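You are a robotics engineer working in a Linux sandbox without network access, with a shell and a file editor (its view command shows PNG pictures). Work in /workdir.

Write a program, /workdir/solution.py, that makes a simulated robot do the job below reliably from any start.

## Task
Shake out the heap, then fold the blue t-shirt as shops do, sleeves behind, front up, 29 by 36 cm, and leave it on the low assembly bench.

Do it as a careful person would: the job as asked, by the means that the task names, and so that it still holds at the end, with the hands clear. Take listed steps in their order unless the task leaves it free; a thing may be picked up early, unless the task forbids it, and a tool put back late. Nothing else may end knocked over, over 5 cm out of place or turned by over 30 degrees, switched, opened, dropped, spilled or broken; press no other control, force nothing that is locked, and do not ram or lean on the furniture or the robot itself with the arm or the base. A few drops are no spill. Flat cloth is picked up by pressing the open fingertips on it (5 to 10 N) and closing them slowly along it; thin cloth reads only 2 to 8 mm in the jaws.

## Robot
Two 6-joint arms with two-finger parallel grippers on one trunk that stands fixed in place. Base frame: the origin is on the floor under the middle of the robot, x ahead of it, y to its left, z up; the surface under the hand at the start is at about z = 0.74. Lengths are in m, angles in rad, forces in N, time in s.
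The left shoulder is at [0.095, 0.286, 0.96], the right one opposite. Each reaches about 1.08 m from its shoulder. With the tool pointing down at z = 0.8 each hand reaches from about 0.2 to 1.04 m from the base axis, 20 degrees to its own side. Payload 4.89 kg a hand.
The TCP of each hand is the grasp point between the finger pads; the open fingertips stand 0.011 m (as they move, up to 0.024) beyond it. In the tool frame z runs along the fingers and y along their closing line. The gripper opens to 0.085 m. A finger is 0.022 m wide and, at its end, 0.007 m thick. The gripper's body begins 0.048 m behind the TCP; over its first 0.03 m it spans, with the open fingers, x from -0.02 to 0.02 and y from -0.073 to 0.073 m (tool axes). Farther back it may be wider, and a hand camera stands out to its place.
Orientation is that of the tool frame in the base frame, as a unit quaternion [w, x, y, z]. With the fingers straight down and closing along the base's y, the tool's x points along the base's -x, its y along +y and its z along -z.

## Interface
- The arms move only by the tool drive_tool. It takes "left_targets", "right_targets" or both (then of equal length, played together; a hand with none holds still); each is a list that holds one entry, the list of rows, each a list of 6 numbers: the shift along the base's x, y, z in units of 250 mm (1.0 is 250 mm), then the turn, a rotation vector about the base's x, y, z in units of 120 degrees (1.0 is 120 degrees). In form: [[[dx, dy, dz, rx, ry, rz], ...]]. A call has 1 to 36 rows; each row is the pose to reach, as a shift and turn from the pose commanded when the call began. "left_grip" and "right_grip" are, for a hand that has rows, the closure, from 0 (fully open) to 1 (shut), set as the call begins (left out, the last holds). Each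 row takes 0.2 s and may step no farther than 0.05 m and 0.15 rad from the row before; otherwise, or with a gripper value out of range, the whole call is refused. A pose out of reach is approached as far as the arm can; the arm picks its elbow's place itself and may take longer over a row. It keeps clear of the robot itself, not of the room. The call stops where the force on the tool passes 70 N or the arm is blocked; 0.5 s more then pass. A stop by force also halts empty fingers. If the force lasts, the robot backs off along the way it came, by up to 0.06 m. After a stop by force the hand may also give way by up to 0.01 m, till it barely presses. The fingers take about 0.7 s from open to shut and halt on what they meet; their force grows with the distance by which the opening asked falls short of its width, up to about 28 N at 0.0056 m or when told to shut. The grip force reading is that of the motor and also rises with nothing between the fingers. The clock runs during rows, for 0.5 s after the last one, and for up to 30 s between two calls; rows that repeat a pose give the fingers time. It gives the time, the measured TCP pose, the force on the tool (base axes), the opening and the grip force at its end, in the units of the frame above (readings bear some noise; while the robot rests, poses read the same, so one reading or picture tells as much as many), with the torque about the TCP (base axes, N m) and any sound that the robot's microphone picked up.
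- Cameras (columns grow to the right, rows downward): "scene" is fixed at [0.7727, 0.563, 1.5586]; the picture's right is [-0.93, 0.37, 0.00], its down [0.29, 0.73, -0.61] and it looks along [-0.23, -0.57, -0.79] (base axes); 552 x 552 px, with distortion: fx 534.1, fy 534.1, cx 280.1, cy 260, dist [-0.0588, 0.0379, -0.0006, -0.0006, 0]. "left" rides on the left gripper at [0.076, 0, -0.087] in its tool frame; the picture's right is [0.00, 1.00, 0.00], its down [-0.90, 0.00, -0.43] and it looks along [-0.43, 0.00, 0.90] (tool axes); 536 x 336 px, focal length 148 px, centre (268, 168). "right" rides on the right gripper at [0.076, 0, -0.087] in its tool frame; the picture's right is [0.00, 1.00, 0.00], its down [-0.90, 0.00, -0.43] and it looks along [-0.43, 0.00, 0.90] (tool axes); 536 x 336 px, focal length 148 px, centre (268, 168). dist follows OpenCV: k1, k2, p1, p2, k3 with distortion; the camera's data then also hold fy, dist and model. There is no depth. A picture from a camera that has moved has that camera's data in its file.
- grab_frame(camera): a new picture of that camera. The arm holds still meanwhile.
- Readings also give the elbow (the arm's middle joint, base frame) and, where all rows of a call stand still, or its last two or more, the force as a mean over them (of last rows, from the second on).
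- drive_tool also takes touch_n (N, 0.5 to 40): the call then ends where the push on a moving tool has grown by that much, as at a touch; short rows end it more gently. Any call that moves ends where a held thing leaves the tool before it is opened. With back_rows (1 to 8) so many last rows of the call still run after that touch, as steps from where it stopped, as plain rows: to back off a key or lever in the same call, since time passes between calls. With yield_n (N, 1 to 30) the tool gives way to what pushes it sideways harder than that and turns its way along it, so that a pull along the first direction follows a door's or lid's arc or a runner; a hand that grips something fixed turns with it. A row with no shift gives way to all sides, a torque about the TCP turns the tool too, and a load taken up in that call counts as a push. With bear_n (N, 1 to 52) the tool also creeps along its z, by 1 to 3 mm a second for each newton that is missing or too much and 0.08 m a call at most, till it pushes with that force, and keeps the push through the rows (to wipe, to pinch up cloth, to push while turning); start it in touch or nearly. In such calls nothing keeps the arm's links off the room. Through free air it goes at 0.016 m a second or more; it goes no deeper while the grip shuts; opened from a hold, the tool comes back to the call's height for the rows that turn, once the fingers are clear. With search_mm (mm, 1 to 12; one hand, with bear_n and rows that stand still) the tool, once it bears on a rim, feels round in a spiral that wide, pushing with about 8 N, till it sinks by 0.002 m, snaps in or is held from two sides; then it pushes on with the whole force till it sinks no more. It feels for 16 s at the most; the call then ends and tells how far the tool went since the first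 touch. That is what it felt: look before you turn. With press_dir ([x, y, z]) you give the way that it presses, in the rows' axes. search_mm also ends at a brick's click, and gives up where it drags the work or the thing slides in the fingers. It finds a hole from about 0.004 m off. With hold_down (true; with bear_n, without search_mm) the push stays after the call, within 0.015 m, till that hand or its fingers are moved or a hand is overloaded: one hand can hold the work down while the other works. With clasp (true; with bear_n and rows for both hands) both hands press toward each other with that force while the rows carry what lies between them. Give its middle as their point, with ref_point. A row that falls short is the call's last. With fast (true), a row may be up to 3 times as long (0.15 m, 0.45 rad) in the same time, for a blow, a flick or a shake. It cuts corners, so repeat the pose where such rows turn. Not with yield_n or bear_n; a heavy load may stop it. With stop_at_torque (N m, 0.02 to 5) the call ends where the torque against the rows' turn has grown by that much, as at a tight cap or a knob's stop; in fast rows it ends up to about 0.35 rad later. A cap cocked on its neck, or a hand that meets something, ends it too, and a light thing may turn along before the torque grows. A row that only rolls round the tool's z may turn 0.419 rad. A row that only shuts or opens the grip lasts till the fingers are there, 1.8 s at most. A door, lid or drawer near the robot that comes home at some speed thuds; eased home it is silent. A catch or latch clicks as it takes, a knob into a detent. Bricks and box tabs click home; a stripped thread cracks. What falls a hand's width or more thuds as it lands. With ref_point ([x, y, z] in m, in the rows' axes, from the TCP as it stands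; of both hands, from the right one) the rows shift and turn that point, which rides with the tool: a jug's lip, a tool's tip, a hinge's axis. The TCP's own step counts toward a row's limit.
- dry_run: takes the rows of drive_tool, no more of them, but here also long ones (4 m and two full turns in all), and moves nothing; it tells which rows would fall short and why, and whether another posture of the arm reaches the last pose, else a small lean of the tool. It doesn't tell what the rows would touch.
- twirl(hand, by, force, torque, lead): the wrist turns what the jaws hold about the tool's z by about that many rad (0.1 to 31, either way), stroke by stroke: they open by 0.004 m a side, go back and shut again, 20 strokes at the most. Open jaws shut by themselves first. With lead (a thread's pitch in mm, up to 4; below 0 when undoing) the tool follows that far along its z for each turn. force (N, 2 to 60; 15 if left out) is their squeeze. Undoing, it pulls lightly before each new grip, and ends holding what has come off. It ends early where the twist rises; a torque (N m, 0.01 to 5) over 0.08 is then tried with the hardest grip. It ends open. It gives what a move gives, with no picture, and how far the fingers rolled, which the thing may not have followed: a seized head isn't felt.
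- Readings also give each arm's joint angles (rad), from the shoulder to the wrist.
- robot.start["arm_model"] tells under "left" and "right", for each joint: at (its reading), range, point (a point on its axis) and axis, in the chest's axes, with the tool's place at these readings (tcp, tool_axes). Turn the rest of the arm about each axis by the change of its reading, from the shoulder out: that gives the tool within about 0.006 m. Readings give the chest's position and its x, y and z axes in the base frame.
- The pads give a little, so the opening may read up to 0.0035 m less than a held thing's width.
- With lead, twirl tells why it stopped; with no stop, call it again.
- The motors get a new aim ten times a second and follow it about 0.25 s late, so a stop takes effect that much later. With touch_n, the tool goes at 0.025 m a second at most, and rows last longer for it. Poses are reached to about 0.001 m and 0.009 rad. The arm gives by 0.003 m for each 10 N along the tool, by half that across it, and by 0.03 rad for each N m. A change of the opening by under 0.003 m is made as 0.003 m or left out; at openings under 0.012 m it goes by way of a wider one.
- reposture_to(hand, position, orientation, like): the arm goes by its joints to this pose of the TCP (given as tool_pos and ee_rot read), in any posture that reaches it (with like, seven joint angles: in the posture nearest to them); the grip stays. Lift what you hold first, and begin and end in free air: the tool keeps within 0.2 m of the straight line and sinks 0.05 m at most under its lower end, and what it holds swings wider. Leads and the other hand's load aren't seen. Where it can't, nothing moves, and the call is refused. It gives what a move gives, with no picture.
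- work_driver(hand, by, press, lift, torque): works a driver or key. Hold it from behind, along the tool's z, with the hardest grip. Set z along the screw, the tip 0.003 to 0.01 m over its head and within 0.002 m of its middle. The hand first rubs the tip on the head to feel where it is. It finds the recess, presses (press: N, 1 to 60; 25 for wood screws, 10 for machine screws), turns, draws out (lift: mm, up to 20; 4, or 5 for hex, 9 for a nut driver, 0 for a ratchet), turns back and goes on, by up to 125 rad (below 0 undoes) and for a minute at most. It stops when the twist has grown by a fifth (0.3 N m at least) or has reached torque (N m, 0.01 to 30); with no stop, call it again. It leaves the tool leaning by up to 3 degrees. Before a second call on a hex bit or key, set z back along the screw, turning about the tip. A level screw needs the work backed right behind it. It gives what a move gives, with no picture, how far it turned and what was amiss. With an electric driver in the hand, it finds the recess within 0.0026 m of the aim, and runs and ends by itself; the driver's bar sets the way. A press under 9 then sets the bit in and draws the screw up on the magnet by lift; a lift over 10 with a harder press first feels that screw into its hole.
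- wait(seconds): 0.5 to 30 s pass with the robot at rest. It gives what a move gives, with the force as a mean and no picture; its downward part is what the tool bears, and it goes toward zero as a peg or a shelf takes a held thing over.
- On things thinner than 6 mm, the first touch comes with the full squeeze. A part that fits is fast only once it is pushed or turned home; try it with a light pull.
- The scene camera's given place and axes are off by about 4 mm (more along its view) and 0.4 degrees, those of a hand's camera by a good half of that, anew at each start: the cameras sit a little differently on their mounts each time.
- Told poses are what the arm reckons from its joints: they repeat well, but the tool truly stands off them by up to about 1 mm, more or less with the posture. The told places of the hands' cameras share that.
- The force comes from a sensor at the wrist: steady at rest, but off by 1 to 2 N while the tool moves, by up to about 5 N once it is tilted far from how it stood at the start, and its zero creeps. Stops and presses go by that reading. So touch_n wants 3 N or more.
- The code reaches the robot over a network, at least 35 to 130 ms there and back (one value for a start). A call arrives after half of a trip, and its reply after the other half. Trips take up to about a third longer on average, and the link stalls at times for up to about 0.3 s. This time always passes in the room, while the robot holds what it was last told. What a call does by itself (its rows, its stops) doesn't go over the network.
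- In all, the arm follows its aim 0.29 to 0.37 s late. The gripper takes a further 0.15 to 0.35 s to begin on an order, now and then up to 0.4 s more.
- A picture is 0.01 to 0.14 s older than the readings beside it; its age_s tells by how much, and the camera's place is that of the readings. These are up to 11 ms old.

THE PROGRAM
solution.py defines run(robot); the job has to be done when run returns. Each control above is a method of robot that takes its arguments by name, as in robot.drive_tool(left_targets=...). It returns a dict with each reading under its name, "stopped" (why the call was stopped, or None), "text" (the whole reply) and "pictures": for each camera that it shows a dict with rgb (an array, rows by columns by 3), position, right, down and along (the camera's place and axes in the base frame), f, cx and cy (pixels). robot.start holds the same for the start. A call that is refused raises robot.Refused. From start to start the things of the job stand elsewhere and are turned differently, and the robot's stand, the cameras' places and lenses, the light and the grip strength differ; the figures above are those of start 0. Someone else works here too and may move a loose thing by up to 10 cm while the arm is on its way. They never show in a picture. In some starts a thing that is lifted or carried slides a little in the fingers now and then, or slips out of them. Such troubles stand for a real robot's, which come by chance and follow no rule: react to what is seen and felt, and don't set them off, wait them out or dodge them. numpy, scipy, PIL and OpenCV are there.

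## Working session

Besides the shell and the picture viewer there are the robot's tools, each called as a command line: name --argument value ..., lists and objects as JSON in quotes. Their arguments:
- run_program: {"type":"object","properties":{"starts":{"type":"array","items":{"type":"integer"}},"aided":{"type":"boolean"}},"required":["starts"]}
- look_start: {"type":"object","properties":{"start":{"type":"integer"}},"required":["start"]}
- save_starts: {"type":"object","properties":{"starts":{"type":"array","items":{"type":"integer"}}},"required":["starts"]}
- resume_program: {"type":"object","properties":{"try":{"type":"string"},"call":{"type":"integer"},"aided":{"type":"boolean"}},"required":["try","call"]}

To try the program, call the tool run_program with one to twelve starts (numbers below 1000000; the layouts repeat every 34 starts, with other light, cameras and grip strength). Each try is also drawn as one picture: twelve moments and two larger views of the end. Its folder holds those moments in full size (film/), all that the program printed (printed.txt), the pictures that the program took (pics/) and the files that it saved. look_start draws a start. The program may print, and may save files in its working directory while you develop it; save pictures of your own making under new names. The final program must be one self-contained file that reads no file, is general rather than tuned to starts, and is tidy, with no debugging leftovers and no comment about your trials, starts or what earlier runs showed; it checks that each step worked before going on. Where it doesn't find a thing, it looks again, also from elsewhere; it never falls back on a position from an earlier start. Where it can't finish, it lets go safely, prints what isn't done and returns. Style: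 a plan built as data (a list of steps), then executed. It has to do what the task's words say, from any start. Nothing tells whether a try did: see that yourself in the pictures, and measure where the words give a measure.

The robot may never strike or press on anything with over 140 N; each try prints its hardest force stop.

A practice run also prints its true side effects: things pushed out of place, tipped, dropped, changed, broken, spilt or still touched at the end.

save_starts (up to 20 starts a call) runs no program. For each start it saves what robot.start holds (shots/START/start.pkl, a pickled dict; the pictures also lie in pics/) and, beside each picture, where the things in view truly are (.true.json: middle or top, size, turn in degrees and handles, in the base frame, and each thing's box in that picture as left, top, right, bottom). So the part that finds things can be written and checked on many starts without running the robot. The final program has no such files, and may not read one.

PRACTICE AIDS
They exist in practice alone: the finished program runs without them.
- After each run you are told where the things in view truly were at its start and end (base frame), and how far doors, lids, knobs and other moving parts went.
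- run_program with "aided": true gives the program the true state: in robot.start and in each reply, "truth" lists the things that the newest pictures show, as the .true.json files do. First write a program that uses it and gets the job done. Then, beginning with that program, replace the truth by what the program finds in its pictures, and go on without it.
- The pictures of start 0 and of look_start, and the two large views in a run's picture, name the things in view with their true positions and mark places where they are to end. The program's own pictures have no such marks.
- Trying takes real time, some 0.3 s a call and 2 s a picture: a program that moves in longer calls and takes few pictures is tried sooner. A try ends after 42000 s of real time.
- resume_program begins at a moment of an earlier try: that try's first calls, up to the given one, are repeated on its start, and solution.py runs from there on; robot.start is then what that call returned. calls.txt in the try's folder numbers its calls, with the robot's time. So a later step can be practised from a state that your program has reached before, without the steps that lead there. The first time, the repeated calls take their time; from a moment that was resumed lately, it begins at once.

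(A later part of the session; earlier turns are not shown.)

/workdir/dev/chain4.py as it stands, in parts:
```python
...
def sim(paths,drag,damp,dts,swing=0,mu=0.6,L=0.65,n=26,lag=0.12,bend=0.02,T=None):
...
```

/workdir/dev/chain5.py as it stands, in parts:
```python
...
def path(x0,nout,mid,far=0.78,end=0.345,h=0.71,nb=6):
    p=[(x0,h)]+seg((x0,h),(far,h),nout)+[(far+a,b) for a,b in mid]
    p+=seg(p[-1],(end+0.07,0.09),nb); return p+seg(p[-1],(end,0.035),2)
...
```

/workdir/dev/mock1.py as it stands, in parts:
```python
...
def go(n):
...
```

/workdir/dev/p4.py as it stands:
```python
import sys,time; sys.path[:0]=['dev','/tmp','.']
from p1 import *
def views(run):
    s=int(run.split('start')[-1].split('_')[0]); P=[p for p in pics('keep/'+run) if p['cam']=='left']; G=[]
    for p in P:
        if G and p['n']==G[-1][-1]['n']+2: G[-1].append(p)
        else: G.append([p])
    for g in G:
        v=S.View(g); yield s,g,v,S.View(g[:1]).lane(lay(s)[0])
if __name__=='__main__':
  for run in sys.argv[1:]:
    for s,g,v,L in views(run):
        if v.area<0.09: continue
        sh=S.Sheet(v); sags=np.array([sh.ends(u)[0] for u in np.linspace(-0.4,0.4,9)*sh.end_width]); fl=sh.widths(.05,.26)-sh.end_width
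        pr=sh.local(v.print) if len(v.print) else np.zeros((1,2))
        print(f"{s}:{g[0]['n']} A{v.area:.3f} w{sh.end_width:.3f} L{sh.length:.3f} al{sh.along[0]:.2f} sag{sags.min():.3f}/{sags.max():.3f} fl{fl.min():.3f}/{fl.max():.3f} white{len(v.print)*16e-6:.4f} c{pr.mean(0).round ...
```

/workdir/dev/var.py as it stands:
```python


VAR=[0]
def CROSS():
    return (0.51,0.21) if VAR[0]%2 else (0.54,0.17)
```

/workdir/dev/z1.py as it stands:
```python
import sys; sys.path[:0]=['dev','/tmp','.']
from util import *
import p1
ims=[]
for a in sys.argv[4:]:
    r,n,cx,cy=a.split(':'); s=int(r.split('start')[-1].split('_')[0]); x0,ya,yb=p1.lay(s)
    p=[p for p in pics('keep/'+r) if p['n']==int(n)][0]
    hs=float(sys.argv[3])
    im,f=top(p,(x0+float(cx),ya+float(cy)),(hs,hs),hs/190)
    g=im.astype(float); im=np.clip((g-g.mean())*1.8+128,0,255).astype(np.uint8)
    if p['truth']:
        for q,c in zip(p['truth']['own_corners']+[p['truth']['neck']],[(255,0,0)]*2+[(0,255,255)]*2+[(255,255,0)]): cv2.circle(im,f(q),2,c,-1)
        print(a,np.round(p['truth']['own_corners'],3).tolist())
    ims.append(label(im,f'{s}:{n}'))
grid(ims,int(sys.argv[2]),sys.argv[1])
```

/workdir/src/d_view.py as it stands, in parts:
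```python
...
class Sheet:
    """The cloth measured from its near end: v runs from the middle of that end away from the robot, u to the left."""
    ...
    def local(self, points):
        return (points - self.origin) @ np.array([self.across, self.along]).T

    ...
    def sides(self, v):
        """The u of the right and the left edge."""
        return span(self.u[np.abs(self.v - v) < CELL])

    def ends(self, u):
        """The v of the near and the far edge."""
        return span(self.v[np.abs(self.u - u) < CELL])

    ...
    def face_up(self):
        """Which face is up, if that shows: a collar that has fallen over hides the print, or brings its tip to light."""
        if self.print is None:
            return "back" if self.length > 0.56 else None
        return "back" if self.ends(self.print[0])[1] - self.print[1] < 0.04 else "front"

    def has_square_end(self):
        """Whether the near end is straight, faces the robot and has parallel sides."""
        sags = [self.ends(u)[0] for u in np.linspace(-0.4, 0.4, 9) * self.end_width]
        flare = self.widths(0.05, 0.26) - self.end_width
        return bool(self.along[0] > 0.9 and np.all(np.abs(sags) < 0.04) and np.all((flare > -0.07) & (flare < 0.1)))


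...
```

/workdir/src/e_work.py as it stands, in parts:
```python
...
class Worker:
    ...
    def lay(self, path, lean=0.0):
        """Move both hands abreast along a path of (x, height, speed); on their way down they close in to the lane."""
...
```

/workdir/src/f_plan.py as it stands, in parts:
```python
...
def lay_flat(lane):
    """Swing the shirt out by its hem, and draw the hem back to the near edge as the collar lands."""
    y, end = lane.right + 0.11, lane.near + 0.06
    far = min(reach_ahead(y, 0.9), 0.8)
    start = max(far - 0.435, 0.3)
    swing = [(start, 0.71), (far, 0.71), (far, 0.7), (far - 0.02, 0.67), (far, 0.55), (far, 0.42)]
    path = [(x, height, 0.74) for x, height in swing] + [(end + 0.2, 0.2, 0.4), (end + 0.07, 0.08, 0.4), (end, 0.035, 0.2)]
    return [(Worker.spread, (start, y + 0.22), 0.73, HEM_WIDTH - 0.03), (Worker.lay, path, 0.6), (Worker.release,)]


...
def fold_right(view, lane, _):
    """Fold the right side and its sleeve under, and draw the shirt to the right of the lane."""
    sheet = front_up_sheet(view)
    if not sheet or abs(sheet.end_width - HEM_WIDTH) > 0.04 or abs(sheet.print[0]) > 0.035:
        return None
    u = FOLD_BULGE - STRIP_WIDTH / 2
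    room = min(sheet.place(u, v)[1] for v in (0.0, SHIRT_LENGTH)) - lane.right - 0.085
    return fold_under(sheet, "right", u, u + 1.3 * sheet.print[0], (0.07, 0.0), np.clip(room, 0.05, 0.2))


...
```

View /workdir/v/a.png

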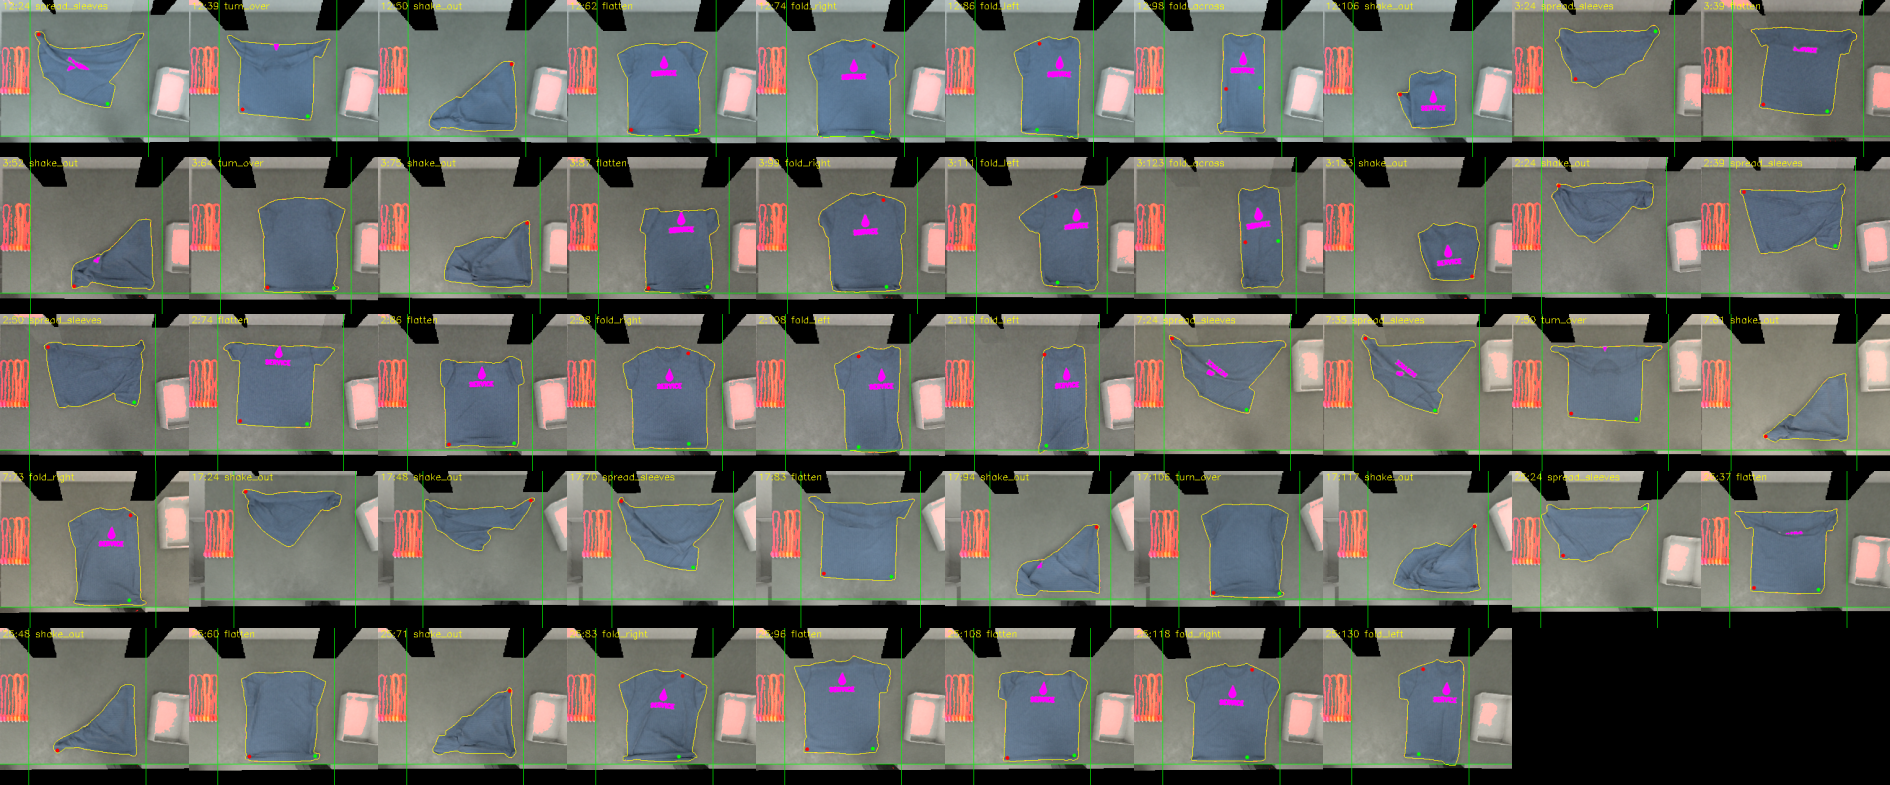

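```bash
cd /workdir; python3 - <<'E'
def sub(f,a,b):
    s=open(f).read(); assert s.count(a)==1,(f,a,s.count(a)); open(f,'w').write(s.replace(a,b))
D,W,P='src/d_view.py','src/e_work.py','src/f_plan.py'
sub(D,'''return "back" if self.length > 0.56 else None''','''return None if np.ptp(self.u) > 0.58 and self.ends(0.0)[1] < 0.55 else "back"''')
sub(D,'''    def has_square_end(self):''','''    def has_square_end(self, waist=0.07):''')
sub(D,"(flare > -0.07)","(flare > -waist)")
sub(P,"abs(sheet.print[0]) > 0.035:","abs(sheet.print[0]) > 0.035 or not sheet.has_square_end(0.025):")
sub(P,"max(far - 0.435, 0.3)","max(far - 0.435, 0.35)")
E
sh build.sh; cat > dev/chain6.py <<'E'
import sys; sys.path[:0]=['dev']
from chain5 import *
import mock1
ims=[]
for n in map(int,sys.argv[1:]):
    m=mock1.go(n); calls=m.lays['Tfront:lay']; p=[calls[0][0]['right']]+[q[0] for c in calls for q in c[1]['right']]
    p=np.array(p)[:,[0,2]]-[0,.74]; print(p.round(2).tolist()); print([round(float(np.arccos(-q[1].as_matrix()[2,2])),1) for q in calls[0][1]['right']])
    fr,land=sim([p-[0,.02]]*M,**mod); X=fr[-1]; tuck=X[:,:,0].max(1)-X[:,-1,0]; x0=mock1.lay(n)[0]
    print('  tip',np.percentile(X[:,-1,0],[0,20,50,100]).round(2),'full',round(p[-1,0]+.65,2),'tucked',(tuck>.01).sum(),'land',np.median(land[:,0]).round(2))
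    im=np.zeros((60*8,600,3),np.uint8)
    for i in range(8):
        pts=np.c_[(X[i,:,0]-.2)*650,60*i+50-X[i,:,1]*650-np.arange(27)*0].astype(np.int32)
        pts[:,1]-=np.arange(27)[::-1]; cv2.polylines(im,[pts],False,(255,255,255))
    ims.append(im)
cv2.imwrite('v/a.png',np.hstack(ims))
E
python3 dev/chain6.py 3 12 17 29 30; python3 -c "
import sys; sys.path[:0]=['dev','/tmp']
from p1 import *
print([(s,*np.round(lay(s),2).tolist()) for s in range(34)])"
```

```text
3 [ 0.24 -0.04  0.83]
[[0.37, 0.73], [0.37, 0.72], [0.37, 0.71], [0.51, 0.71], [0.66, 0.71], [0.8, 0.71], [0.8, 0.7], [0.78, 0.67], [0.8, 0.55], [0.8, 0.42], [0.74, 0.38], [0.68, 0.33], [0.62, 0.29], [0.56, 0.24], [0.5, 0.2], [0.45, 0.16], [0.41, 0.12], [0.36, 0.08], [0.34, 0.06], [0.32, 0.05], [0.3, 0.04]]
[0.4, 0.4, 0.7, 0.9, 1.2, 1.2, 1.0, 0.8, 0.6, 0.5, 0.4, 0.2, 0.1, 0.0, 0.0, 0.0, 0.0, 0.0, 0.0, 0.0]
  tip [0.74 0.84 0.89 0.94] full 0.94 tucked 2 land 1.0
12 [0.24 0.05 0.83]
[[0.35, 0.73], [0.35, 0.72], [0.35, 0.71], [0.48, 0.71], [0.61, 0.71], [0.75, 0.71], [0.75, 0.7], [0.73, 0.67], [0.74, 0.61], [0.75, 0.55], [0.75, 0.42], [0.7, 0.38], [0.65, 0.33], [0.6, 0.29], [0.55, 0.24], [0.5, 0.2], [0.45, 0.16], [0.41, 0.12], [0.36, 0.08], [0.34, 0.06], [0.32, 0.05], [0.3, 0.04]]
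[0.5, 0.5, 0.8, 1.0, 1.3, 1.2, 1.1, 0.9, 0.8, 0.6, 0.5, 0.4, 0.2, 0.1, 0.0, 0.0, 0.0, 0.0, 0.0, 0.1, 0.1]
  tip [0.74 0.74 0.74 0.86] full 0.94 tucked 0 land 0.91
17 [ 0.29 -0.05  0.73]
[[0.37, 0.73], [0.37, 0.71], [0.51, 0.71], [0.66, 0.71], [0.8, 0.71], [0.8, 0.7], [0.78, 0.67], [0.8, 0.55], [0.8, 0.42], [0.75, 0.38], [0.7, 0.33], [0.65, 0.29], [0.6, 0.24], [0.55, 0.2], [0.5, 0.16], [0.46, 0.12], [0.42, 0.08], [0.39, 0.06], [0.37, 0.05], [0.34, 0.04]]
[0.4, 0.7, 0.9, 1.2, 1.1, 0.9, 0.8, 0.6, 0.5, 0.4, 0.2, 0.1, 0.0, 0.0, 0.0, 0.0, 0.0, 0.0, 0.0]
  tip [0.79 0.84 0.89 0.99] full 1.0 tucked 2 land 1.0
29 [0.34 0.11 0.93]
[[0.35, 0.73], [0.35, 0.72], [0.35, 0.71], [0.46, 0.71], [0.58, 0.71], [0.69, 0.71], [0.69, 0.7], [0.67, 0.67], [0.68, 0.61], [0.69, 0.55], [0.69, 0.42], [0.66, 0.35], [0.63, 0.27], [0.6, 0.2], [0.55, 0.16], [0.51, 0.12], [0.46, 0.08], [0.44, 0.06], [0.42, 0.05], [0.39, 0.04]]
[0.6, 0.6, 0.8, 1.1, 1.3, 1.3, 1.1, 1.0, 0.9, 0.6, 0.4, 0.2, 0.0, 0.0, 0.0, 0.0, 0.0, 0.0, 0.0]
  tip [0.74 0.79 0.79 0.83] full 1.04 tucked 0 land 0.84
30 [0.24 0.15 0.88]
[[0.35, 0.73], [0.35, 0.72], [0.35, 0.71], [0.5, 0.71], [0.65, 0.71], [0.65, 0.7], [0.63, 0.67], [0.65, 0.55], [0.65, 0.42], [0.61, 0.36], [0.57, 0.31], [0.53, 0.25], [0.5, 0.2], [0.45, 0.16], [0.41, 0.12], [0.36, 0.08], [0.34, 0.06], [0.32, 0.05], [0.3, 0.04]]
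[0.7, 0.7, 1.0, 1.2, 1.3, 1.2, 0.9, 0.6, 0.5, 0.3, 0.2, 0.0, 0.1, 0.2, 0.3, 0.4, 0.5, 0.5]
  tip [0.69 0.76 0.83 0.9 ] full 0.94 tucked 3 land 0.83
[(0, 0.24, -0.11, 0.73), (1, 0.29, -0.03, 0.73), (2, 0.24, 0.01, 0.83), (3, 0.24, -0.04, 0.83), (4, 0.29, -0.06, 0.78), (5, 0.24, 0.0, 0.83), (6, 0.24, -0.0, 0.83), (7, 0.24, 0.0, 0.83), (8, 0.24, 0.02, 0.83), (9, 0.29, -0.08, 0.73), (10, 0.24, 0.12, 0.93), (11, 0.29, 0.0, 0.78), (12, 0.24, 0.05, 0.83), (13, 0.24, -0.05, 0.78), (14, 0.24, 0.03, 0.83), (15, 0.24, 0.01, 0.78), (16, 0.24, 0.04, 0.83), (17, 0.29, -0.05, 0.73), (18, 0.24, 0.03, 0.78), (19, 0.24, 0.05, 0.83), (20, 0.34, 0.04, 0.83), (21, 0.29, -0.02, 0.73), (22, 0.29, -0.02, 0.73), (23, 0.24, -0.0, 0.78), (24, 0.24, 0.07, 0.83), (25, 0.24, 0.06, 0.83), (26, 0.29, 0.07, 0.83), (27, 0.24, 0.08, 0.88), (28, 0.24, 0.07, 0.83), (29, 0.34, 0.11, 0.93), (30, 0.24, 0.15, 0.88), (31, 0.24, -0.07, 0.83), (32, 0.29, -0.14, 0.73), (33, 0.24, 0.04, 0.83)]
```

View /workdir/v/a.png

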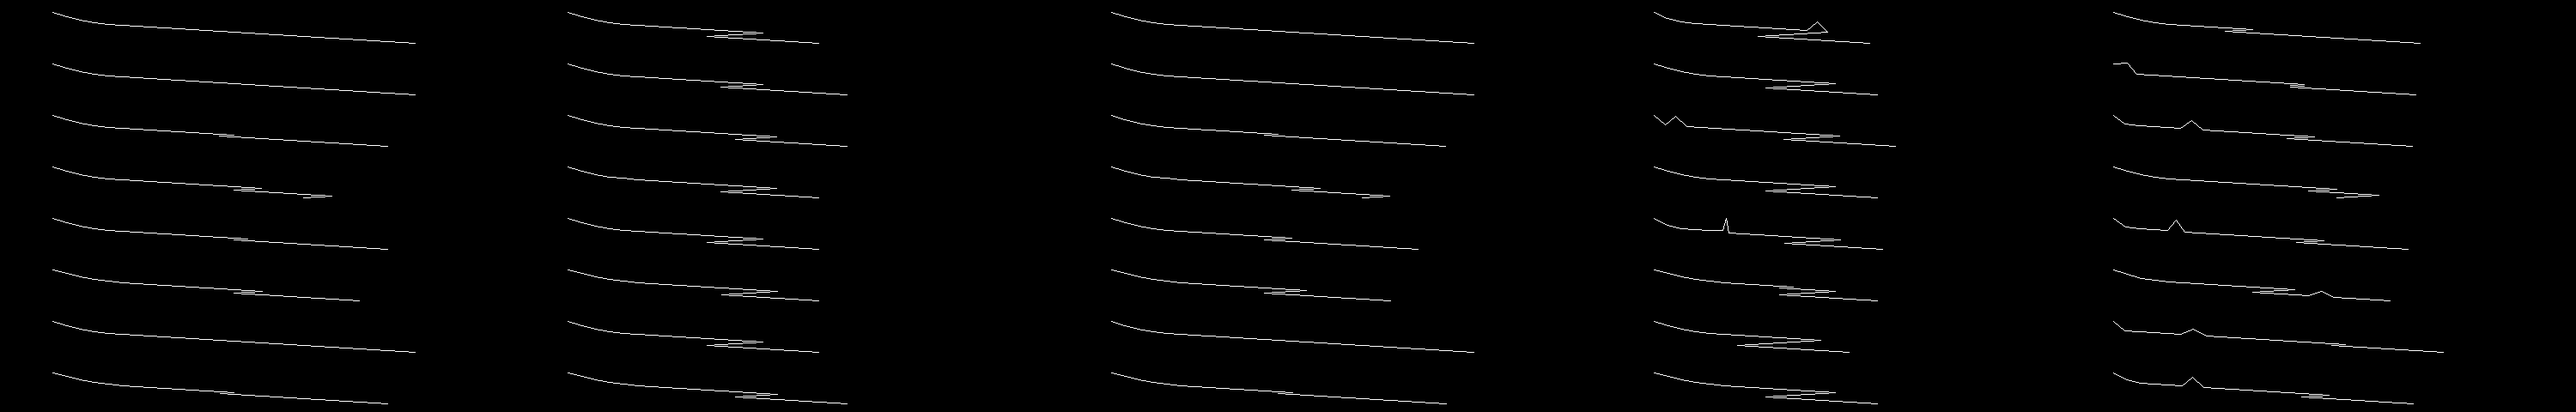

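```bash
cd /workdir; mkdir -p src_012A; cp src/*.py dev/var.py src_012A/; cat > dev/p6.py <<'E'
import sys; sys.path[:0]=['dev','/tmp','.']
from p4 import *
want={12:(62,74),3:(64,87,99),2:(86,98),7:(73,),17:(106,),25:(60,83,96,108,118)}
for k,ns in want.items():
    for s,g,v,L in views(f'011_start{k}'):
        if g[0]['n'] not in ns: continue
        sh=S.Sheet(v); neck=sh.local(np.array(g[0]['truth']['neck'][:2])); 
        mid=np.mean([np.mean(sh.sides(sh.length-d)) for d in np.arange(.3,.42,.02)])
        top=sh.u[sh.v>sh.length-.12]; 
        print(s,g[0]['n'],'neck %.3f %.3f'%(neck[0],sh.length-neck[1]),'mid %.3f'%mid,'topmean %.3f'%top.mean(),'print',None if sh.print is None else round(sh.print[0],3),' '.join('%.3f'%(sh.length-sh.ends(neck[0]+u)[1]) for u in (-.24,-.19,-.15,-.08,0,.08,.15,.19,.24)))
E
python3 dev/p6.py; python3 dev/z1.py v/a.png 5 0.3 011_start12:62:.45:.33 011_start12:74:.45:.33 011_start3:64:.45:.33 011_start3:99:.45:.33 011_start2:98:.45:.33 011_start7:73:.45:.33 011_start17:106:.45:.33 011_start25:60:.45:.33 011_start25:83:.45:.33 011_start25:96:.5:.38 >/dev/null
```

```text
12 62 neck 0.002 0.043 mid 0.003 topmean 0.002 print 0.002 0.034 0.011 -0.001 0.008 0.016 0.009 0.018 0.022 0.042
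12 74 neck 0.036 0.012 mid 0.013 topmean 0.007 print 0.017 0.064 0.038 0.020 -0.001 0.019 0.022 0.049 0.067 0.097
3 64 neck 0.009 0.027 mid -0.001 topmean -0.009 print None 0.047 0.015 0.006 0.009 -0.001 0.010 0.017 0.028 0.059
3 87 neck -0.031 0.132 mid -0.009 topmean -0.023 print -0.033 0.047 0.013 0.024 0.022 0.024 0.022 -0.000 0.003 0.041
3 99 neck 0.014 0.008 mid 0.003 topmean -0.004 print -0.003 0.059 0.037 0.023 0.000 0.014 0.007 0.040 0.063 0.093
2 86 neck -0.016 0.147 mid -0.005 topmean -0.010 print -0.005 0.024 -0.001 0.007 0.038 0.033 0.037 0.036 0.024 0.015
2 98 neck 0.005 0.008 mid -0.000 topmean -0.004 print 0.0 0.064 0.040 0.028 -0.001 0.014 0.010 0.033 0.049 0.084
7 73 neck -0.002 0.013 mid 0.016 topmean 0.029 print -0.004 nan 0.302 0.039 -0.001 0.012 0.004 0.025 0.041 0.074
17 106 neck -0.010 0.027 mid 0.003 topmean 0.007 print None 0.054 0.029 0.012 0.007 0.002 0.004 -0.001 0.014 0.038
25 60 neck -0.009 0.037 mid 0.001 topmean -0.008 print None 0.049 0.020 0.003 0.001 0.003 0.005 -0.001 0.006 0.033
25 83 neck -0.067 0.016 mid -0.020 topmean -0.023 print -0.03 0.110 0.076 0.051 0.013 0.018 -0.001 0.017 0.031 0.054
25 96 neck -0.023 0.032 mid -0.015 topmean -0.030 print -0.014 0.047 0.039 0.023 -0.001 0.031 0.027 0.039 0.047 0.059
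25 108 neck -0.053 0.109 mid -0.017 topmean -0.015 print -0.026 0.058 0.020 0.007 0.032 0.030 0.007 0.005 -0.001 0.006
25 118 neck -0.055 0.012 mid -0.020 topmean -0.022 print -0.027 0.086 0.053 0.037 0.000 0.016 0.003 0.018 0.026 0.046
```

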